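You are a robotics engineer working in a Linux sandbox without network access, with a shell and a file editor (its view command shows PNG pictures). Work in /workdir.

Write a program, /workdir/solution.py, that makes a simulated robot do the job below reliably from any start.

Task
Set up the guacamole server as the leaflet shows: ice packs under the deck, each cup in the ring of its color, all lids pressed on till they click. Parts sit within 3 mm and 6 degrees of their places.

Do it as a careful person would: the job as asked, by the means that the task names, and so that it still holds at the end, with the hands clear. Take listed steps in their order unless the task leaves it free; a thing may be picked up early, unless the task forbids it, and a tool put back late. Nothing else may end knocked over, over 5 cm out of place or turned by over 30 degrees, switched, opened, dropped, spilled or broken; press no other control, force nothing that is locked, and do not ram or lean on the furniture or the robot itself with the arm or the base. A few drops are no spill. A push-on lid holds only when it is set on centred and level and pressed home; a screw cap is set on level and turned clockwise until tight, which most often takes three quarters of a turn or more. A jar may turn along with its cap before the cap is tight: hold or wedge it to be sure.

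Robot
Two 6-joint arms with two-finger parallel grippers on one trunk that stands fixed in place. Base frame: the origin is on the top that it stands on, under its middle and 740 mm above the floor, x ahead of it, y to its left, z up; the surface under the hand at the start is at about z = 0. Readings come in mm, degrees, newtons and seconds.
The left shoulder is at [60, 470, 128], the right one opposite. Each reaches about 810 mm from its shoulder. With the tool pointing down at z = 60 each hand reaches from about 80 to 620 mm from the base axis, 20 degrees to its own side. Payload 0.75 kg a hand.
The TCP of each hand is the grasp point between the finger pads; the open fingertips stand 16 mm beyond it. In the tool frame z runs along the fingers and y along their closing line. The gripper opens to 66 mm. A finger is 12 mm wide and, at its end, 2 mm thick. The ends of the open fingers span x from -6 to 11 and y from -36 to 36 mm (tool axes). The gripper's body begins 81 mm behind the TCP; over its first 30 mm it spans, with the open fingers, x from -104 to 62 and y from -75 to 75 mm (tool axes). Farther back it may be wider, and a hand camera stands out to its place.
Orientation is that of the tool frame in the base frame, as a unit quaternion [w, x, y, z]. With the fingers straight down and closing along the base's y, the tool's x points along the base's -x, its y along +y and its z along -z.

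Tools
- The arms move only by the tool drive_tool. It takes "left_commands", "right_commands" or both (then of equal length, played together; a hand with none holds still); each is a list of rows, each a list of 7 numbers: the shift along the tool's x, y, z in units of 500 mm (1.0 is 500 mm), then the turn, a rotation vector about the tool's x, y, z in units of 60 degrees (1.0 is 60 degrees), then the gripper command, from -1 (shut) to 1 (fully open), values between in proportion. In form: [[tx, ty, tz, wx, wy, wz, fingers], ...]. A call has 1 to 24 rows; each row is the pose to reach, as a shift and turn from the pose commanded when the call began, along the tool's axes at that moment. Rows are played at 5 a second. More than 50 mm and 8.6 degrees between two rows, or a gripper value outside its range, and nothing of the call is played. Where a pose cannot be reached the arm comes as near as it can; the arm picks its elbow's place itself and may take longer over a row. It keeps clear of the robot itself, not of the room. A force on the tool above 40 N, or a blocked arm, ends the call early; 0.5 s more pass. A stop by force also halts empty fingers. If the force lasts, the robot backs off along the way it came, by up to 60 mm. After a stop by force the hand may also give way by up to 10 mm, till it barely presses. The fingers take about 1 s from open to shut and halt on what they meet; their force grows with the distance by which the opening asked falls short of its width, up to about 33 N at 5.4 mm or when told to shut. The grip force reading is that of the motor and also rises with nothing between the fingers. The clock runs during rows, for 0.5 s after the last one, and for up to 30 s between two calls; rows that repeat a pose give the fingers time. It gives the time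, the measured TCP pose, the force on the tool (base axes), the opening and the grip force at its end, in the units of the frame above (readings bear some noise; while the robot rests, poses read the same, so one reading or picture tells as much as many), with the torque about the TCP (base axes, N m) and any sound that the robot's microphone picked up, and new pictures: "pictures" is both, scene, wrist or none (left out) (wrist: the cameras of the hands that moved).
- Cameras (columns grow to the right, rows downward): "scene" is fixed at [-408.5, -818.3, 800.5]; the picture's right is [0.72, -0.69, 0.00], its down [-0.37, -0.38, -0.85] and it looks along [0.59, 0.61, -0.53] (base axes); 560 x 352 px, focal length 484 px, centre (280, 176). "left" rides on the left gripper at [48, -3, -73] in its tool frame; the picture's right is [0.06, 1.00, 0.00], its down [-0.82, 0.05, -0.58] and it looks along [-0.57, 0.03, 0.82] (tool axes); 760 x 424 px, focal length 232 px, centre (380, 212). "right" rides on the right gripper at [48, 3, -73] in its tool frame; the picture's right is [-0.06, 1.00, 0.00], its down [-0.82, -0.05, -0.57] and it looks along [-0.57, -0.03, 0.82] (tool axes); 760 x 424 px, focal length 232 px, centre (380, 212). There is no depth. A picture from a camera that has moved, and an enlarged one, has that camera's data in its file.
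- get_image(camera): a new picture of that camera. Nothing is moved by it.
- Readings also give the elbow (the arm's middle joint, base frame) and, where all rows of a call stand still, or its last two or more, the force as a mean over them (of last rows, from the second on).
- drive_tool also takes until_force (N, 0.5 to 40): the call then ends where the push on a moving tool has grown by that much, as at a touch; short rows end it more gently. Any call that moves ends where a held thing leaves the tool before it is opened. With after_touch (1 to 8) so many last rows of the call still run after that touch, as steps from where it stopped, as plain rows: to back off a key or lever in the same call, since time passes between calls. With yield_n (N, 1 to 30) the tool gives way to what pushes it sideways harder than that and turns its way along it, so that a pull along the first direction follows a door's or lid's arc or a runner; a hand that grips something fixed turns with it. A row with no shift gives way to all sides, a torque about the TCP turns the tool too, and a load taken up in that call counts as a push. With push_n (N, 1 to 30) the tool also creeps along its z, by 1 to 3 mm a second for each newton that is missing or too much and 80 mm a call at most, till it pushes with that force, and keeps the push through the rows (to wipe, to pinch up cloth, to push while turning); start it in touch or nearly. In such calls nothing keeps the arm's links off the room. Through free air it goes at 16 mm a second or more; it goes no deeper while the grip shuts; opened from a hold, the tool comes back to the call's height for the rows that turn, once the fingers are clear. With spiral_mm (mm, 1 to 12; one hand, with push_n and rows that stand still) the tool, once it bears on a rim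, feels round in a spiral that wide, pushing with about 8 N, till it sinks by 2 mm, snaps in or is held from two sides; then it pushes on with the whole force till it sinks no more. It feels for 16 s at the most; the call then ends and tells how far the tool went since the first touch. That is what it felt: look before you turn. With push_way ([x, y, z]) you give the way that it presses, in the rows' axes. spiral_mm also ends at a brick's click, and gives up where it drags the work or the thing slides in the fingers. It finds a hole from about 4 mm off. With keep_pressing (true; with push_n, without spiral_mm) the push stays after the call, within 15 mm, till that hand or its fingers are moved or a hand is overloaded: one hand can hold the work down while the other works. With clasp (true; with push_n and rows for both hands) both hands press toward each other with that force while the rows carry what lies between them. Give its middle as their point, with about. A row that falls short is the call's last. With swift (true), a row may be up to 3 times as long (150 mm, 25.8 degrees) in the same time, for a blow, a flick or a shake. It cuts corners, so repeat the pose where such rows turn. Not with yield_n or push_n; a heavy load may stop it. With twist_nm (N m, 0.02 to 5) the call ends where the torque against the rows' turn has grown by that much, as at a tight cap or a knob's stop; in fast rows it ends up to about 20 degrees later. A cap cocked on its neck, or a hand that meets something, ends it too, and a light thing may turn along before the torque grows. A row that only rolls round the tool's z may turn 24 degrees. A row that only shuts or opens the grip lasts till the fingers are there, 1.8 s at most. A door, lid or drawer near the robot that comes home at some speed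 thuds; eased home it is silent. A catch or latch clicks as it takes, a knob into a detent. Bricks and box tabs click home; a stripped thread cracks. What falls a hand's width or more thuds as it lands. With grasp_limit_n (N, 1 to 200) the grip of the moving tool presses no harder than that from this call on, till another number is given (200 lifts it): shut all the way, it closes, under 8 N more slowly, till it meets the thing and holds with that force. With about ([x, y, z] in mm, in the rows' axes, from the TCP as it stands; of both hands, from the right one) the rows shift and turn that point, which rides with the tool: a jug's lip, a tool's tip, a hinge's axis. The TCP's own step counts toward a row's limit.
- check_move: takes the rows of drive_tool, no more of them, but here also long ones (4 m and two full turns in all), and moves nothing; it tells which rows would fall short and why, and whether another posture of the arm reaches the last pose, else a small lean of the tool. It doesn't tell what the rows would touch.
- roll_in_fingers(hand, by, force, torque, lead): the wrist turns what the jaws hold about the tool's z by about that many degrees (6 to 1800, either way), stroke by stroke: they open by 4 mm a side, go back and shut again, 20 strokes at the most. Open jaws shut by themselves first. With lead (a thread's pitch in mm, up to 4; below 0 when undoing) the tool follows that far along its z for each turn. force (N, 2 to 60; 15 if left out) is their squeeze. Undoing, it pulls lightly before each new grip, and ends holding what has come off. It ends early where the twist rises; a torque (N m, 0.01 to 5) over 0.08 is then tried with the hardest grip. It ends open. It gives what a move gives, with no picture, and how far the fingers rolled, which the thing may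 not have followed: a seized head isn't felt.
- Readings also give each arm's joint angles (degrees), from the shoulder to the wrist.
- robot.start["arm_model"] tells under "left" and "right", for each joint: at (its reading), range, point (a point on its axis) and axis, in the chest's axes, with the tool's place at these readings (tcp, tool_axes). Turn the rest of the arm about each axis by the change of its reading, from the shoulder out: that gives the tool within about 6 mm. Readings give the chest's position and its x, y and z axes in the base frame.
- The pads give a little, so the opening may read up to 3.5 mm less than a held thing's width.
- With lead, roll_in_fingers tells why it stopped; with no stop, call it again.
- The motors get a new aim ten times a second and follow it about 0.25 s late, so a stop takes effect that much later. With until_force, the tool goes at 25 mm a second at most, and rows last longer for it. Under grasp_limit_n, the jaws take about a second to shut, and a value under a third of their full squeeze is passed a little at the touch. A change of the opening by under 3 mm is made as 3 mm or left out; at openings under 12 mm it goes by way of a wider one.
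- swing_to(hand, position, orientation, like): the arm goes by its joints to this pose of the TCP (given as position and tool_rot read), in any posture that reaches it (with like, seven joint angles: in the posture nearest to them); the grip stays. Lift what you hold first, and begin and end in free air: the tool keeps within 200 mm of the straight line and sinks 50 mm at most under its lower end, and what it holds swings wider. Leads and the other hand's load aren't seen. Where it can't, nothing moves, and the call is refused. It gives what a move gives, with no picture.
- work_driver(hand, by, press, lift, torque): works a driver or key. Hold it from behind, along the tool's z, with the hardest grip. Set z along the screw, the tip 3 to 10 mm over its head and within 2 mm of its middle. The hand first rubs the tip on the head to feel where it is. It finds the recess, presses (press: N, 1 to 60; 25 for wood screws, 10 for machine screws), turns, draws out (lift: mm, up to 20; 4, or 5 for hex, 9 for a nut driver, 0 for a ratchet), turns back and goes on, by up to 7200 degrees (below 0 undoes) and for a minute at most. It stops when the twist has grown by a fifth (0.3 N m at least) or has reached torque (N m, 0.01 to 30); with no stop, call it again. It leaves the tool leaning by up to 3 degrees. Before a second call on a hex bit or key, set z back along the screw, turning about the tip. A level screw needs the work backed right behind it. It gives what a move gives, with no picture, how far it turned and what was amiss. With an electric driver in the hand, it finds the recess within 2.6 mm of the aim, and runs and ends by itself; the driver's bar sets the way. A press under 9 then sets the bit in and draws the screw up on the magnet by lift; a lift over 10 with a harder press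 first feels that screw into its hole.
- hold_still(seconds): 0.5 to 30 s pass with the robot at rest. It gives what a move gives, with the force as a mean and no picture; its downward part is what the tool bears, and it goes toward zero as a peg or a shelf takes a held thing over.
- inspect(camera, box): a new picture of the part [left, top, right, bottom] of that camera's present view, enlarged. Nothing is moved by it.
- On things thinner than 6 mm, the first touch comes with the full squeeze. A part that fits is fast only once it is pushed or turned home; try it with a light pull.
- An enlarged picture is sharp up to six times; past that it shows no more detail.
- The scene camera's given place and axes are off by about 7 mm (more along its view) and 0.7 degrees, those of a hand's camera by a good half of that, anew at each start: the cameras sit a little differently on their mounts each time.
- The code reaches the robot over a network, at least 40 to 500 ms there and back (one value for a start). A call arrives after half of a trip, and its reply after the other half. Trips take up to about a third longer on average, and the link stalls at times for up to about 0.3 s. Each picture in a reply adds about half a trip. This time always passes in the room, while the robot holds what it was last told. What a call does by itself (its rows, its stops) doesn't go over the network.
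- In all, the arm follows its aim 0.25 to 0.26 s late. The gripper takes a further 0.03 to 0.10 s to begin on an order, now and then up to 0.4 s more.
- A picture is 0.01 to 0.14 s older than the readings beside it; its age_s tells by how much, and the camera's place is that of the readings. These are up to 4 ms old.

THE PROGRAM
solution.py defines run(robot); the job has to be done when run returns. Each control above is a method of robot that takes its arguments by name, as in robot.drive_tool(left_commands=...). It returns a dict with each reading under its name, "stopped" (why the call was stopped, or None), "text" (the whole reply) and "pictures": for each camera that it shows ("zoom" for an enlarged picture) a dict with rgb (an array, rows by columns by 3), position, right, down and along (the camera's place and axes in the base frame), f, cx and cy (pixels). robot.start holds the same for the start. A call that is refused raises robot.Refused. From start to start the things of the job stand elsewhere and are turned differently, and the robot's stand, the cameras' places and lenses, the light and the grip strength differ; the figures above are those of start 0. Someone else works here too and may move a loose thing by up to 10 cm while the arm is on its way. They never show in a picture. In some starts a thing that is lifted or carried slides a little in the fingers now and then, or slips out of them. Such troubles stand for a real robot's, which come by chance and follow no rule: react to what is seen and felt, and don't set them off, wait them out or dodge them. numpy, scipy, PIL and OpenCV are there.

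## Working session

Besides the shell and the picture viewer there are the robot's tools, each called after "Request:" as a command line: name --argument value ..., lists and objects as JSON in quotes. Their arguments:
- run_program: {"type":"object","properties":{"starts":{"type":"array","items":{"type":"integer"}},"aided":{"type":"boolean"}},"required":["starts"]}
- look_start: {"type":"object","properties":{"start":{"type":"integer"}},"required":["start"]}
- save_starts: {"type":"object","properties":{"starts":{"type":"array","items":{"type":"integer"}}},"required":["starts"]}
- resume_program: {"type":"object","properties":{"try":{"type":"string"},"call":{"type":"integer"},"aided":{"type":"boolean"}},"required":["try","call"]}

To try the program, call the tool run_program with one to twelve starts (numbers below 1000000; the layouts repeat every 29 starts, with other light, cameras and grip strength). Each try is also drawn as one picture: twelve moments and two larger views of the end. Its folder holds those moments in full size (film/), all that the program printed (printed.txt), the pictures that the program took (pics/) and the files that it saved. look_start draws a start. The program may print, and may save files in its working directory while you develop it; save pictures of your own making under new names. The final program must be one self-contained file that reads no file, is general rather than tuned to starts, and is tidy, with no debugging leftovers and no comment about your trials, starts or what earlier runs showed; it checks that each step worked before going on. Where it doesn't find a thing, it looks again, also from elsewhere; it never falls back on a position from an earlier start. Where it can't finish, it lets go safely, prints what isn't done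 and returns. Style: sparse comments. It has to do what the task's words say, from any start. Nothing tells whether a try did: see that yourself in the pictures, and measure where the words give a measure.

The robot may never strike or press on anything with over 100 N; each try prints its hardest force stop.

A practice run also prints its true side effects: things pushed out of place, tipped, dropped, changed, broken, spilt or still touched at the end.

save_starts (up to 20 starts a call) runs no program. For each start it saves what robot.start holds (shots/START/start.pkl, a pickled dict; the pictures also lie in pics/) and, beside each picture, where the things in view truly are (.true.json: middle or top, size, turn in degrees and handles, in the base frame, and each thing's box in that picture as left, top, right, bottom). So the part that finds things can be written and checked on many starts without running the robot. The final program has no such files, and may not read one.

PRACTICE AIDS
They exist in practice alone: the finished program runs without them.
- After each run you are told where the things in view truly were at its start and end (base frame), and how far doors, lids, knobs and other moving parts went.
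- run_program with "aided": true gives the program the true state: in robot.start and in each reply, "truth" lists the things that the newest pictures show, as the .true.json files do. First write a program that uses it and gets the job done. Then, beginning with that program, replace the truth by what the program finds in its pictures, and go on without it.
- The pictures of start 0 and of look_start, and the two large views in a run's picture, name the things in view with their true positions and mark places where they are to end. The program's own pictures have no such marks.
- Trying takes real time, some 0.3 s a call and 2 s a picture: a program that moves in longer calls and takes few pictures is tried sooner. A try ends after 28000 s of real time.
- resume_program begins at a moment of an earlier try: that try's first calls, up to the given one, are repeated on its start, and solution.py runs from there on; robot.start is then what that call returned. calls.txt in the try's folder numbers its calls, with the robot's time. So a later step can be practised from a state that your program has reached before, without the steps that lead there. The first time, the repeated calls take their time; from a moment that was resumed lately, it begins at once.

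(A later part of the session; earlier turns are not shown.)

```bash
cd /workdir && ls && wc -l dev/*.py && cat dev/p4_task.py
```

```text
build.sh
dev
pics
runs
shots
solution.py
start0
tmp
   67 dev/core0.py
  114 dev/dbg.py
    6 dev/ed.py
   25 dev/kin0.py
   88 dev/off.py
   89 dev/p1_base.py
  324 dev/p2_vision.py
  155 dev/p2b_spot.py
  212 dev/p3_arm.py
  436 dev/p4_task.py
   35 dev/sum.py
   31 dev/x0.py
   17 dev/x1.py
   26 dev/x2.py
   36 dev/x3.py
    5 dev/x4.py
   12 dev/xh.py
 1678 total
# ---------------------------------------------------------------- the job

# x, y, z, heading and lean of the hand
SURVEY = {'left': [(440, 170, 200, 0, 0), (400, 200, 220, -110, -15), (280, 100, 200, -70, -15),
                   (200, 180, 220, -10, -25), (230, 300, 170, -120, -25), (310, 420, 240, 10, -25),
                   (400, 380, 230, 50, -20), (530, 450, 200, -10, 0)],
          'right': [(460, -130, 200, 0, 0), (420, -150, 220, 110, -10), (280, -50, 200, 70, -5),
                    (130, -200, 220, 10, -20), (220, -200, 170, 120, -25), (310, -250, 240, -10, -25),
                    (420, -290, 230, 60, -20), (520, -300, 200, 0, 5)]}

# where along the part and how high the fingertips hold it, its top, the fingers' opening before and
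# on it, how far it sinks into its seat, and how freely it may shift and turn in the fingers
Grip = collections.namedtuple('Grip', 'y tips top opening width sink play')
GRIPS = {'pack': Grip(0, 8, 20, 66, 51.3, 5, (3, .7, 3, 1, 5, 1)),
         'deck': Grip(-19, 15, 35, 40, 11.6, 8, (3, .7, 3, 1, 5, 1)),
         'cup': Grip(0, 31, 46, 66, 55.6, 26, (3, .7, 2, 1, 3, 1)),
         'lid': Grip(0, 10.3, 21, 40, 14.3, 7, (3, .7, 1, .3, .3, .3))}
LEANS = (0, 10, -10, 20, -20, 30, -30)
BODY = np.array([(x, side * y, z) for side in (-1, 1) for x, y, z in [
    (-104, 26, -92), (-113, 26, -113), (-70, 26, -105), (-40, 26, -83), (28, 75, -72), (-28, 75, -72), (28, 40, -72),
    (-28, 40, -72), (52, 10, -70), (62, 10, -80), (-35, 25, -160), (0, 30, -200)]])
FINGER = np.vstack([np.linspace((8, 2.5, 16), (23, 29, -48), 9), np.linspace((-4, 2.5, 16), (-25, 24, -48), 9)])
STANDING = (10, 10, .4, .2, .2, 5)
ANYHOW = (5, 5, 5, 5, 5, 5)


def grasp_on(kind, heading, lean):
    """The tool's pose in the part's own axes."""
    R, grip = pointing(heading, lean), GRIPS[kind]
    pad, lowest = R @ [1.5, 0, 10], min((R @ [x, 0, 16])[2] for x in (-5, 8))
    return frame((-pad[0], grip.y - pad[1], grip.tips - lowest), R)


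def turns_of(kind):
    return [flat(0, 0, 0, yaw) for yaw in range(0, 360, SYMMETRY.get(kind, 15))]


def hand_points(opening):
    finger = FINGER + [0, opening / 2, 0]
    return np.vstack([BODY, finger, finger * [1, -1, 1]])


class Job:
    def __init__(self, robot):
        self.robot = robot
        self.arms = [Arm(robot, hand) for hand in SHOULDERS]
        self.things, self.done, self.clutter = [], [], None

    def parts(self, kind, colour=None):
        return [thing for thing in self.things if (thing.kind, thing.colour) == (kind, colour)]

    def load_of(self, arm):
        return next((thing for thing in self.things if thing.base is arm), None)

    # ---- moving about

    def crowding(self, points, without=None, room=14):
        """A cost that grows as the points come closer to anything than room."""
        gaps = [thing.gap(points).min() for thing in self.things if thing is not without
                and norm(points[:, :2] - thing.place, axis=1).min() < thing.radius + room]
        if self.clutter:
            gaps.append(self.clutter.gap(points).min() - 6)
        return sum(max(room - gap, 0) ** 2 for gap in gaps) / 16

    def go(self, arm, T):
        """Takes the clearest way to T, with the other arm out of the way."""
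        for other in self.arms:
            if other is not arm:
                self.park(other)
        self.cross(arm, T)

    def cross(self, arm, T):
        load, points = self.load_of(arm), hand_points(max(arm.width, arm.opening))
        if load:
            points = np.vstack([points, apply(inv(arm.pose), load.hull())])
        near = norm(offset(T, arm.goal)[[0, 1, 5]]) < 25
        routes = []
        for height, bulge in itertools.product(range(0 if near else 105, 231, 25), (0, 35, -35, 70, -70)):
            poses = arm.route(T, height, bulge)
            swept = np.vstack([apply(P, points) for P in poses])
            strain = max(0, -min(arm.leeway(P) for P in poses[::2]))
            cost = self.crowding(swept, load, 8 if near else 24) + 10 * strain + height / 40 + abs(bulge) / 40
            routes.append((cost, poses))
        cost, poses = min(routes, key=lambda route: route[0])
        log('  route', arm.hand, cost, T[:3, 3], poses[7][:3, 3], 'ODD' * int(cost > 25))  #D
        arm.parked = False
        arm.travel(poses + [T], 30 if load else 40)

    def park(self, arm):
        if not arm.parked:
            R = turn(z=-arm.q[0]) @ arm.goal[:3, :3] if self.load_of(arm) else pointing(0)
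            self.cross(arm, frame(arm.shoulder + [240, 0, 130], R))
            arm.parked = True

    def view(self, arm, point, height=120, twist=0):
        """A picture from above the point."""
        arm.opening = FULL_OPENING
        heading = bearing(point - arm.shoulder) + twist
        poses = [arm.within_reach(frame(point + height * UP - [back, 0, 0], pointing(heading))) for back in (0, 30, 60)]
        self.go(arm, min(poses, key=lambda T: self.crowding(apply(T, BODY))))
        return arm.look()

    # ---- finding the parts

    def sweep(self, twist=0):
        shots = []
        for arm in self.arms:
            if not self.load_of(arm):
                arm.opening = FULL_OPENING
                for *point, heading, lean in SURVEY[arm.hand]:
                    self.go(arm, frame(point, pointing(heading + twist, lean)))
                    shots.append(arm.look())
        return shots

    def collect(self, shots, least):
        """Adds the parts that are still missing."""
        for kind, colour, count in PARTS:
            for _, thing in spot(kind, colour, shots, least=least) if len(self.parts(kind, colour)) < count else []:
                if len(self.parts(kind, colour)) < count and all(norm(t.place - thing.place) > 45 for t in self.things):
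                    self.things.append(thing)

    def survey(self):
        """Finds the parts and, from their pictures, the errors of the arms' readings."""
        shots = [Shot(arm, self.robot.start['pictures'][arm.hand]) for arm in self.arms]
        for arm, shot in zip(self.arms, shots):
            fit_mount(shot)
            arm.sync()
        for twist, least in ((0, 0.57), (25, 0.5), (-25, 0.4)):
            fresh = self.sweep(twist)
            shots += fresh
            if not self.things:
                rough_calibration(self.arms, shots)
            self.collect(fresh if twist else shots, least)
            fine_calibration(self.arms, shots, self.things)
            self.things = [thing for thing in self.things if support(thing, fresh, self.things) > 0.4]
            missing = [f'{colour or "a"} {kind}' for kind, colour, count in PARTS if len(self.parts(kind, colour)) < count]
            if not missing:
                break
            log('ODD missing', missing)  #D
        else:
            raise Trouble('not found: ' + ', '.join(missing))
        for tub, arm in itertools.product(self.parts('tub'), self.arms[::-1]):
            shots += [self.view(arm, tub.pose[:3, 3], height, twist) for height, twist in ((130, -25), (170, 25))]
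        fine_calibration(self.arms, shots, self.things)
        self.clutter = Clutter(shots, self.things)
        note('survey', job=self, shots=shots)  #D

    def locate(self, thing, shots, floors=()):
        """Looks for a part where it was, then round about on the table and these floors; tells whether it is found."""
        def guesses():
            yield before
            for floor in (0, *floors):
                for _, found in spot(thing.kind, thing.colour, shots, before[:2, 3] + [[-170], [170]], floor)[:5]:
                    if all(norm(twin.place - found.place) > 40 for twin in twins):
                        yield min((found.pose @ Z for Z in turns_of(thing.kind)), key=lambda T: norm(offset(T, before)))

        before = thing.pose
        twins = [other for other in self.parts(thing.kind, thing.colour) if other is not thing]
        for guess in guesses():
            for spread in (STANDING, ANYHOW)[:len(shots)]:
                thing.pose = guess
                share = fit(thing, shots, spread, self.things)
                note('locate' if guess is before else 'locate2', thing=thing, share=share, before=before, job=self)  #D
                if share > 0.6:
                    return True
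        thing.pose = before
        return False

    def search(self, thing):
        """Looks for a part from several sides with a free hand, at last all over the table."""
        free = [arm for arm in self.arms if not self.load_of(arm)]
        arm = min(free, key=lambda arm: abs(norm(arm.shoulder[:2] - thing.place) - 350))
        inward, shots = unit(np.append([300, 0] - thing.place, 0)), []
        for aside in (0, 60, -60):
            point = np.append(thing.place, 0) + turn(z=aside) @ inward * abs(aside)
            shots.append(self.view(arm, point, 210, aside * 0.7))
            if len(shots) > 1 and self.locate(thing, shots, (30, 55, 75)):
                return
        shots = self.sweep()
        for _, found in spot(thing.kind, thing.colour, shots):
            if all(other is thing or norm(other.place - found.place) > 45 for other in self.things):
                if fit(found, shots, STANDING) > 0.5:
                    thing.pose = found.pose
                    return
        raise Trouble(f'the {thing.name} is not to be seen')

    def see_in_hand(self, arm, thing, shot):
        """Finds how the part lies in the fingers."""
        grip, before = GRIPS[thing.kind], thing.pose
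        if not self.holds_on(arm):
            raise Trouble(f'the {thing.name} slipped out')
        share = fit(thing, [shot], grip.play, pivot=arm.pose @ frame(PADS), reaches=(18, 13, 9, 6, 4, 3, 2, 2))
        note('in hand', thing=thing, share=share, before=before, job=self)  #D
        if share < 0.35:
            thing.pose = before
        arm.tip = thing.on_base[:3, 3]

    def holds_on(self, arm):
        load = self.load_of(arm)
        return load and arm.width > GRIPS[load.kind].width - 5

    # ---- planning

    def effort(self, arm, thing, T):
        """How awkward it is to hold the part with the tool at T; infinite when out of reach."""
        leeway = arm.leeway(T)
        if leeway < 3:
            return np.inf
        q = arm.joints_for(T)
        return (self.crowding(apply(T, hand_points(GRIPS[thing.kind].opening)), thing) + max(14 - leeway, 0) / 2
                + max(56 - q[2], 0) / 6 + abs(q[5]) / 60 + abs(q[3]) / 15)

    def holds(self, thing, poses):
        """For each arm and way to hold the part in one of the poses: the least effort and the grasp."""
        best = {}
        for pose, arm, lean in itertools.product(poses, self.arms, LEANS):
            if norm(pose[:2, 3] - arm.shoulder[:2]) < 620 + 3.5 * abs(lean):
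                for heading in (90, -90) if thing.kind in SYMMETRY else range(0, 360, 15):
                    grasp = grasp_on(thing.kind, heading, lean)
                    cost = self.effort(arm, thing, pose @ grasp) + (lean / 18) ** 2
                    key = arm, lean, heading if thing.kind == 'deck' else 0
                    if cost < best.get(key, [np.inf])[0]:
                        best[key] = cost, grasp
        return best

    def free_spots(self, thing, region):
        ghost, spots = Thing(thing.kind, frame()), []
        yaws = range(0, SYMMETRY.get(thing.kind, 1), 30)
        for point, yaw in itertools.product(ground(region, 30).reshape(-1, 3), yaws):
            ghost.pose = flat(*point, yaw)
            points = np.vstack([ghost.hull(), ghost.hull(-20)]) * [1, 1, 0] + 9 * UP
            inside = any(abs(apply(inv(t.pose), point)[:2] / [115, 83]).max() < 1 for t in self.things
                         if t.kind in ('tub', 'deck') and t is not thing)
            if not inside and self.crowding(points, thing, 16) == 0:
                spots.append(ghost.pose)
        return spots

    def plan(self, thing, targets):
        """The arm, the grasp, and a spot on the table if the part has to be taken anew from there."""
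        def link(picks, puts):
            return min([(picks[key][0] + puts[key][0], key[0], picks[key][1]) for key in picks if key in puts],
                       key=lambda way: way[0], default=(np.inf, None, None))

        picks, puts = self.holds(thing, [thing.pose]), self.holds(thing, targets)
        ways = [(*link(picks, puts), None)]
        if ways[0][0] > 14 + sum(min([cost for cost, _ in end.values()], default=0) for end in (picks, puts)):
            spots = self.free_spots(thing, [[90, -210], [520, 211]])
            for pose in sorted(spots, key=lambda T: max(norm(T[:3, 3] - arm.shoulder) for arm in self.arms))[:40]:
                middle = self.holds(thing, [pose])
                cost, arm, grasp = link(picks, middle)
                ways.append((cost + link(middle, puts)[0] + 12, arm, grasp, pose))
        cost, *way = min(ways, key=lambda way: way[0])
        log('plan', thing.name, thing.place, 'direct', ways[0][0], 'best', cost, 'ODD' * int(cost > 30), way[0] and way[0].hand, way[0] and 180 - tilt_of(way[1]), way[2] is not None and way[2][:2, 3])  #D
        if cost == np.inf:
            raise Trouble(f'the {thing.name} or its place is out of reach')
        return way

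    # ---- handling

    def pick(self, thing, targets):
        """Picks the part up; returns the arm and the spot for a handover, if any."""
        grip = GRIPS[thing.kind]
        clear = grip.top - grip.tips
        whole_in_view = frame((20 * (thing.kind == 'pack'), 0, 0))
        for _ in range(5):
            arm, grasp, handover = self.plan(thing, targets)
            before, arm.opening = thing.pose, grip.opening
            self.go(arm, arm.within_reach(arm.above(before @ grasp, clear + 42) @ whole_in_view))
            if not self.locate(thing, [arm.look()]):
                self.search(thing)
            if norm(offset(thing.pose, before)) < 10:
                break
        else:
            raise Trouble(f'the {thing.name} does not stay put')
        self.go(arm, arm.above(thing.pose @ grasp, clear + 34))
        if not arm.lower(thing.pose @ grasp, (clear + 18, clear + 6, 4, 0)):
            raise Trouble(f'the fingers met something above the {thing.name}')
        arm.grip(0, 6)
        log('gripped', thing.name, arm.width, offset(arm.pose, thing.pose @ grasp))  #D
        if abs(arm.width - grip.width) > 3.5:
            raise Trouble(f'the fingers missed the {thing.name}')
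        thing.ride_on(arm)
        thing.on_base = frame((thing.on_base @ grasp)[:3, 3] * [1, 0, 1]) @ inv(grasp)
        arm.tip = thing.on_base[:3, 3]
        arm.lift(grip.sink + 30)
        self.see_in_hand(arm, thing, arm.look())
        return arm, handover

    def best_pose(self, arm, thing, poses):
        """The pose, of these and their like, that the held part is easiest brought to."""
        cost, pose = min(((self.effort(arm, thing, T @ Z @ inv(thing.on_base)), T @ Z) for T in poses
                          for Z in turns_of(thing.kind)), key=lambda way: way[0], default=(np.inf, None))
        if cost == np.inf:
            raise Trouble(f'the {thing.name} cannot be brought there as it is held')
        return pose

    def release(self, arm, thing, pose):
        arm.press([0])
        thing.ride_on(None)
        thing.pose, arm.tip = pose, PADS
        arm.grip(min(FULL_OPENING, arm.width + 10), 4)
        arm.lift(26)

    def set_down(self, arm, thing, spots):
        pose = self.best_pose(arm, thing, spots)
        T = pose @ inv(thing.on_base)
        self.go(arm, arm.above(T, 35))
        arm.lower(T, (20, 8, 0))
        arm.press([3, 3])
        self.release(arm, thing, pose)

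    def seat(self, arm, thing, base, seats):
        """Lowers the held part into its seat on the base, again and again until it goes all the way."""
        grip, clicks = GRIPS[thing.kind], arm.clicks
        for k in range(8):
            before = base.pose
            seat = inv(before) @ self.best_pose(arm, thing, [before @ S for S in seats])
            self.go(arm, arm.above(before @ seat @ inv(thing.on_base), grip.sink + 32))
            shot = arm.look()
            self.see_in_hand(arm, thing, shot)
            if not self.locate(base, [shot]):
                self.search(base)
                self.go(arm, arm.above(before @ seat @ inv(thing.on_base), grip.sink + 32))
            if norm(offset(base.pose, before)) > 8:
                continue
            T = frame(turn(z=137 * k) @ [1.3 * (k > 1), 0, 0]) @ base.pose @ seat @ inv(thing.on_base)
            if arm.lower(T, [h for h in grip.sink + np.array([19, 11, 5, -8]) if h > 0]):
                arm.move(T, 4)
                arm.press([3, 5, 5])
                note('down', thing=thing, arm=arm, T=T)  #D
                if self.click_on(arm, T, clicks) if thing.kind == 'lid' else offset(arm.pose, T)[2] < 2.2 + 1.5 * k:
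                    return self.release(arm, thing, base.pose @ seat)
            arm.move(arm.above(T, grip.sink + 16), 10)
        raise Trouble(f'the {thing.name} does not go into its place')

    def click_on(self, arm, T, clicks):
        """Presses a lid that has sunk over the rim harder and harder; tells whether it clicked."""
        try:
            for force in range(10, 34, 3):
                if arm.clicks == clicks and norm(arm.force) < 34 and offset(arm.pose, T)[2] < (5 if force > 10 else 9):
                    arm.press([force - 1.5, force, force])
                    log('  press', force, offset(arm.pose, T), arm.force)  #D
            arm.press([8, 3])
        except Trouble:
            if arm.clicks == clicks:
                raise
        return arm.clicks > clicks

    def sits(self, arm, thing, base, seats):
        """Checks by sight that the part is in its seat; in doubt it looks from other sides too."""
        shots, before = [], thing.pose
        for twist in (0, 50, -50):
            shots.append(self.view(arm, apply(before, GRIPS[thing.kind].top * UP), 110, twist))
            if thing.kind != 'deck':
                self.locate(base, shots)
            thing.pose = before
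            share = fit(thing, shots, (5, 5, 1, .2, .2, .2) if thing.kind == 'lid' else ANYHOW, self.things)
            note('sits', thing=thing, share=share, before=before, job=self)  #D
            seat = base.pose @ seats[0]
            aside, rise = norm(thing.place - seat[:2, 3]), thing.hull()[:32, 2].max() - seat[2, 3]
            log('SITS', thing.name, share, aside, rise, 'ODD' * (len(shots) > 1))  #D
            if share > 0.5 and aside < 2.6 and rise < 2.3:
                thing.pose = before if thing.kind != 'deck' else thing.pose
                return True
        return False

    def back_off(self, arm):
        """Lifts the hand and empties it: what it still holds is set on a free spot."""
        thing = self.load_of(arm)
        if self.holds_on(arm):
            arm.lift(20)
            arm.sync()
            spots = self.free_spots(thing, np.clip(thing.place + [[-400], [400]], [90, -400], [480, 520]))
            spots.sort(key=lambda T: norm(T[:2, 3] - thing.place) / 2 + abs(norm(T[:3, 3] - arm.shoulder) - 400))
            self.set_down(arm, thing, spots[:30])
        elif not arm.parked:
            if thing:
                thing.ride_on(None)
                thing.pose, arm.tip = flat(*thing.place, 0, bearing(thing.pose[:3, 0])), PADS
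            arm.grip(min(arm.width + 20, FULL_OPENING))
            arm.lift(40)
            arm.sync()

    def recover(self):
        for arm in self.arms:
            for _ in range(3):
                try:
                    self.back_off(arm)
                    break
                except Trouble as trouble:
                    print('While backing off:', trouble)

    def install(self, kind, colour, base, seats):
        """Brings a loose part of that kind into one of the seats on the base."""
        thing = min((part for part in self.parts(kind, colour) if part not in self.done),
                    key=lambda part: norm(part.place - (base.pose @ seats[0])[:2, 3]))
        for _ in range(8):
            try:
                arm, handover = self.pick(thing, [base.pose @ S for S in seats])
                if handover is not None:
                    self.set_down(arm, thing, [handover])
                    continue
                self.seat(arm, thing, base, seats)
                if self.sits(arm, thing, base, seats):
                    self.done.append(thing)
                    return thing
                print(f'The {thing.name} does not sit right yet.')
            except Trouble as trouble:
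                print('Trying again:', trouble)
                log('TROUBLE', trouble)  #D
                self.recover()
        raise Trouble(f'the {thing.name} could not be put in its place')

    def assemble(self):
        tub = self.parts('tub')[0]
        for bay in sorted((flat(x, 0, 6) for x in (-55, 55)), key=lambda S: (tub.pose @ S)[1, 3]):
            self.install('pack', None, tub, [bay]).ride_on(tub)
        labels_in_front = [S for S in (flat(0, 0, 43, yaw) for yaw in (0, 180)) if (tub.pose @ S)[0, 1] > -0.4]
        deck = self.install('deck', None, tub, labels_in_front)
        tub.ride_on(deck)
        for colour, ring in RINGS.items():
            self.install('cup', colour, deck, [flat(*ring, -15)]).ride_on(deck)
        for ring in sorted(RINGS.values(), key=lambda ring: -apply(deck.pose, (*ring, 0))[1]):
            self.install('lid', None, deck, [flat(*ring, 24)]).ride_on(deck)


def run(robot):
    job = Job(robot)
    try:
        job.survey()
        job.assemble()
        print('The server is set up.')
    except Trouble as trouble:
        print('Not done:', trouble)
    for arm in job.arms:
        job.park(arm)
```

```bash
cd /workdir && cat dev/p1_base.py dev/p3_arm.py
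```

```text
"""Sets up the guacamole server: ice packs, deck, cups and lids, in the leaflet's order.

Lengths are in mm, angles in degrees, poses are 4 x 4 matrices in the base frame.
"""
import collections
import functools
import itertools

import cv2
import numpy as np
from numpy.linalg import inv, norm
from scipy import ndimage

UP = np.array([0., 0., 1.])


class Trouble(Exception):
    """A step did not work."""


# ---------------------------------------------------------------- geometry

def frame(p=(0, 0, 0), R=None):
    T = np.eye(4)
    T[:3, 3] = p
    if R is not None:
        T[:3, :3] = R
    return T


def turn(x=0., y=0., z=0.):
    return cv2.Rodrigues(np.radians([float(x), y, z]))[0]


def turn_of(T):
    R = T[:3, :3]
    v = np.array([R[2, 1] - R[1, 2], R[0, 2] - R[2, 0], R[1, 0] - R[0, 1]]) / 2
    return v / max(norm(v), 1e-12) * np.degrees(np.arctan2(norm(v), (np.trace(R) - 1) / 2))


def flat(x, y, z=0., yaw=0.):
    return frame((x, y, z), turn(z=yaw))


def apply(T, points):
    return np.asarray(points, float) @ T[:3, :3].T + T[:3, 3]


def nudged(T, step):
    return frame(T[:3, 3] + step[:3], turn(*step[3:]) @ T[:3, :3])


def offset(A, B):
    """The shift and turn that take pose B to pose A."""
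    return np.concatenate([A[:3, 3] - B[:3, 3], turn_of(A[:3, :3] @ B[:3, :3].T)])


def between(A, B, shift, angle):
    """Poses from A (left out) to B, in steps of at most that shift and angle."""
    gap = offset(B, A)
    count = int(max(norm(gap[:3]) / shift, norm(gap[3:]) / angle)) + 1
    return [nudged(A, gap * (k + 1) / count) for k in range(count)]


def raised(T, dz):
    return frame(T[:3, 3] + dz * UP, T[:3, :3])


def bearing(v):
    return np.degrees(np.arctan2(v[1], v[0]))


def tilt_of(T):
    return np.degrees(np.arccos(np.clip(T[2, 2], -1, 1)))


def wrap(angle, period=360):
    return (angle + period / 2) % period - period / 2


def unit(v):
    return v / (norm(v, axis=-1, keepdims=True) + 1e-12)


def pointing(heading, lean=0.):
    """Fingers down, the camera looking toward heading, the tips leaning that way."""
    return turn(z=heading) @ turn(y=180 - lean)


# ---------------------------------------------------------------- arms

SHOULDERS = {'left': np.array([60., 470., 128.]), 'right': np.array([60., -470., 128.])}
AXES = np.eye(3)[[2, 1, 1, 2, 1, 2]]
UPPER_ARM, FOREARM, HAND = np.array([60., 0., 300.]), 300., 199.7
LINKS = [0 * UP, UPPER_ARM, FOREARM * UP, 0 * UP, HAND * UP, 0 * UP]
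JOINT_RANGE = np.array([[-150, -60, 24, -80, 12, -168], [150, 67, 165, 80, 120, 168]])
STIFFNESS = np.array([0.75, 4.6, 4., 0.18, 0.65, 0.18])  # N m per degree
LONGEST = 600.
FULL_OPENING = 66.
PADS = 10 * UP


def forward(q):
    R, p = np.eye(3), np.zeros(3)
    for angle, axis, link in zip(q, AXES, LINKS):
        R = R @ turn(*(angle * axis))
        p = p + R @ link
    return frame(p, R)


def joint_rates(q, point):
    return np.array([offset(forward(q + e) @ frame(point), forward(q) @ frame(point)) for e in 0.01 * np.eye(6)]).T * 100


def backward(T):
    wrist = T[:3, 3] - HAND * T[:3, 2]
    span, upper = norm(wrist), norm(UPPER_ARM)
    kink = np.arctan2(UPPER_ARM[0], UPPER_ARM[2])
    bend = np.arccos(np.clip((span ** 2 - upper ** 2 - FOREARM ** 2) / (2 * upper * FOREARM), -1, 1))
    lift = np.arccos(wrist[2] / span) - np.arctan2(FOREARM * np.sin(bend), upper + FOREARM * np.cos(bend))
    q = [bearing(wrist), np.degrees(lift - kink), np.degrees(bend + kink)]
    R = (turn(z=q[0]) @ turn(y=q[1] + q[2])).T @ T[:3, :3]
    return np.array(q + [bearing(R[:, 2]), tilt_of(R), bearing([-R[2, 0], R[2, 1]])])


class Arm:
    """One arm. Its poses are true ones: the readings corrected by the fitted errors."""

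    def __init__(self, robot, hand):
        self.robot, self.hand, self.shoulder = robot, hand, SHOULDERS[hand]
        self.errors = np.zeros(13)  # six joint offsets, the foot's shift and tilt, the camera's tilt
        self.clicks = 0
        self.read(robot.start)
        self.command, self.goal, self.aimed = self.read_pose, self.pose, self.q
        self.synced = self.parked = False
        self.opening = FULL_OPENING
        self.mount = inv(self.read_pose) @ camera_pose(robot.start['pictures'][hand])
        self.casts = []
        self.way = np.zeros(6)
        self.trim = np.zeros(6)
        self.tip = PADS  # the point that is steered, in the tool's axes

    def read(self, reply):
        w, *v = reply[self.hand + '_tool_rot']
        spin = unit(np.array(v, float)) * 2 * np.degrees(np.arctan2(norm(v), w))
        self.read_pose = frame(reply[self.hand + '_position'], turn(*spin))
        self.q = backward(frame(-self.shoulder) @ self.read_pose)
        self.width = reply[self.hand + '_gripper_width']
        self.force = np.array(reply[self.hand + '_ft_force'], float)
        self.reply = reply
        self.clicks += any('heard' in line and ('snap' in line or 'click' in line) for line in reply['text'].splitlines())

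    def foot(self, errors):
        return frame(self.shoulder + errors[6:9], turn(*errors[9:11]))

    def pose_at(self, q, errors=None):
        errors = self.errors if errors is None else errors
        return self.foot(errors) @ forward(q + errors[:6])

    def camera_at(self, q, errors=None):
        errors = self.errors if errors is None else errors
        return self.pose_at(q, errors) @ frame(R=turn(*errors[11:])) @ self.mount

    @property
    def pose(self):
        return self.pose_at(self.q)

    def joints_for(self, T):
        return backward(inv(self.foot(self.errors)) @ T) - self.errors[:6]

    def leeway(self, T):
        """Degrees left to the nearest joint limit; below zero the pose is out of reach."""
        q = self.joints_for(T)
        return min((q - JOINT_RANGE[0]).min(), (JOINT_RANGE[1] - q).min())

    def aim(self, q, push):
        """The pose to command so that the soft, sticking joints rest at q and press down with push newtons."""
        out = norm(forward(q)[:2, 3])
        sag = np.array([0, -0.0021 * out, -0.4, 0, 0, 0])
        friction = np.array([0.12, 0.0013 * out, 0.35, 0.17, 0.17, 0.2])
        give = -push * np.degrees(joint_rates(q, 16 * UP)[2]) / 1000 / STIFFNESS if push else 0
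        return frame(self.shoulder) @ forward(q + sag + friction * self.way + give)

    def play(self, aims, **options):
        grip = float(np.clip(2 * self.opening / FULL_OPENING - 1, -1, 1))
        aims = [T for A, B in zip([self.command] + aims, aims) for T in between(A, B, 48, 7.4)]
        while aims:
            steps = [inv(self.command) @ T for T in aims[:24]]
            steps = list(itertools.takewhile(lambda D: norm(turn_of(D)) < 100, steps))
            part, aims = aims[:len(steps)], aims[len(steps):]
            rows = [[*(D[:3, 3] / 500).tolist(), *(turn_of(D) / 60).tolist(), grip] for D in steps]
            self.read(self.robot.drive_tool(**{self.hand + '_commands': rows}, **options))
            if self.reply['stopped']:
                log('stopped', self.hand, self.reply['stopped'])  #D
                self.command, self.goal, self.aimed = self.read_pose, self.pose, self.q
                self.synced, self.trim = False, np.zeros(6)
                raise Trouble(f'the {self.hand} hand was stopped: {self.reply["stopped"]}')
            self.command = part[-1]

    def follow(self, path, pace=40., **options):
        """Goes through a list of joint vectors at pace mm a row, easing in and out."""
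        knots = [self.aimed] + [q + self.trim for q in path]
        qs = np.vstack([np.linspace(a, b, 8, endpoint=False) for a, b in zip(knots, knots[1:])] + [knots[-1]])
        poses = [forward(q) for q in qs]
        moves = np.array([offset(B, A) for A, B in zip(poses, poses[1:])])
        cost = np.maximum(norm(moves[:, :3], axis=1) / pace, norm(moves[:, 3:], axis=1) / 6.5) + 1e-9
        along = np.concatenate([[0], np.cumsum(cost)])
        speeds = np.ones(int(np.ceil(along[-1])))
        if len(speeds) > 2:
            speeds = np.concatenate([[0.35, 0.7], speeds[2:], [0.7, 0.35]])
        aims = []
        for s in np.cumsum(speeds) / speeds.sum() * along[-1]:
            q = np.array([np.interp(s, along, column) for column in qs.T])
            self.way = np.clip(self.way * [0.5, 1, 1, 1, 1, 1] + (q - self.aimed) / 0.06, -1, 1)
            aims.append(self.aim(q, 0))
            self.aimed = q
        self.goal = self.pose_at(path[-1])
        self.play(aims, **options)

    def press(self, forces):
        self.play([self.aim(self.aimed, force) for force in forces])

    def line_to(self, T, start=None):
        return [self.joints_for(P) for P in between(self.goal if start is None else start, T, 20, 20)]

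    def move(self, T, pace=20., **options):
        self.follow(self.line_to(T), pace, **options)

    def within_reach(self, T):
        """The pose, drawn in toward the shoulder as far as needed."""
        wrist = T[:3, 3] - HAND * T[:3, 2] - self.foot(self.errors)[:3, 3]
        excess = norm(wrist[:2]) - np.sqrt(LONGEST ** 2 - wrist[2] ** 2)
        return frame(-max(excess, 0) * unit(wrist * [1, 1, 0])) @ T

    def route(self, T, height, bulge=0.):
        """Poses across from here to above T, no lower than height, bowed away from the shoulder by bulge."""
        A, B = self.goal, T
        poses = []
        for t, q in zip(np.linspace(0, 1, 15), np.linspace(self.joints_for(A), self.joints_for(B), 15)):
            p = (1 - t) * A[:3, 3] + t * B[:3, 3]
            p += bulge * np.sin(np.pi * t) * unit((p - self.shoulder) * [1, 1, 0])
            poses.append(self.within_reach(frame((*p[:2], max(p[2], height)), self.pose_at(q)[:3, :3])))
        return poses

    def travel(self, poses, pace=40.):
        self.trim = np.zeros(6)
        self.follow([q for A, B in zip([self.goal] + poses, poses) for q in self.line_to(B, A)], pace)

    def above(self, T, height):
        """The pose that high over T. A stretched arm swings up from the shoulder, which tilts the tool a little."""
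        wrist = T[:3, 3] - HAND * T[:3, 2] - self.shoulder
        excess = norm(wrist[:2]) - np.sqrt(max(norm(wrist), 545) ** 2 - (wrist[2] + height) ** 2)
        spin = np.degrees(max(excess, 0) / HAND) * unit(np.cross(wrist, UP))
        return nudged(T @ frame(self.tip), np.append(height * UP, spin)) @ frame(-self.tip)

    def lift(self, height):
        self.move(self.above(self.goal, height), 10)

    def lower(self, T, heights):
        """Steps down toward T, keeping the tip on its line; tells whether the way was free.

        The big joints never reverse on the way; the light wrist joints take out what is amiss.
        """
        for height in heights:
            self.move(self.above(T, height), 4)
            miss = offset(self.goal @ frame(self.tip), self.pose @ frame(self.tip))
            log('     miss', height, miss, self.force)  #D
            if miss[2] < (-2.5 if self.force[2] > 12 else -8):
                return False
            rising = self.joints_for(self.above(T, height + 1)) - self.joints_for(self.goal)
            means = np.column_stack([rising, np.eye(6)[:, 3:]])
            effects = (joint_rates(self.q, self.tip) @ means)[[0, 1, 2, 5]]
            self.trim = np.clip(self.trim + means @ np.linalg.solve(effects, miss[[0, 1, 2, 5]] * [.5, .5, .3, .5]), -2, 2)
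        return True

    def sync(self):
        """After a stop the commanded pose is only roughly known; a swing in free air sets it."""
        if not self.synced:
            T = raised(self.read_pose, 5)
            spin = cv2.Rodrigues(T[:3, :3].copy())[0].ravel()
            quaternion = np.append(np.cos(norm(spin) / 2), np.sin(norm(spin) / 2) * unit(spin))
            try:
                self.read(self.robot.swing_to(hand=self.hand, position=T[:3, 3].tolist(),
                                              orientation=quaternion.tolist(),
                                              like=self.reply[self.hand + '_joint angles']))
            except self.robot.Refused:
                log('sync refused')  #D
                return
            self.command, self.synced, self.goal, self.aimed = T, True, self.pose, self.q

    def grip(self, opening, rows=3, **options):
        self.opening = opening
        self.play([self.command] * rows, **options)

    def look(self):
        self.play([self.command], pictures='wrist')
        if self.hand not in self.reply['pictures']:
            return Shot(self, self.robot.get_image(camera=self.hand)['pictures'][self.hand])
        return Shot(self, self.reply['pictures'][self.hand])
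```

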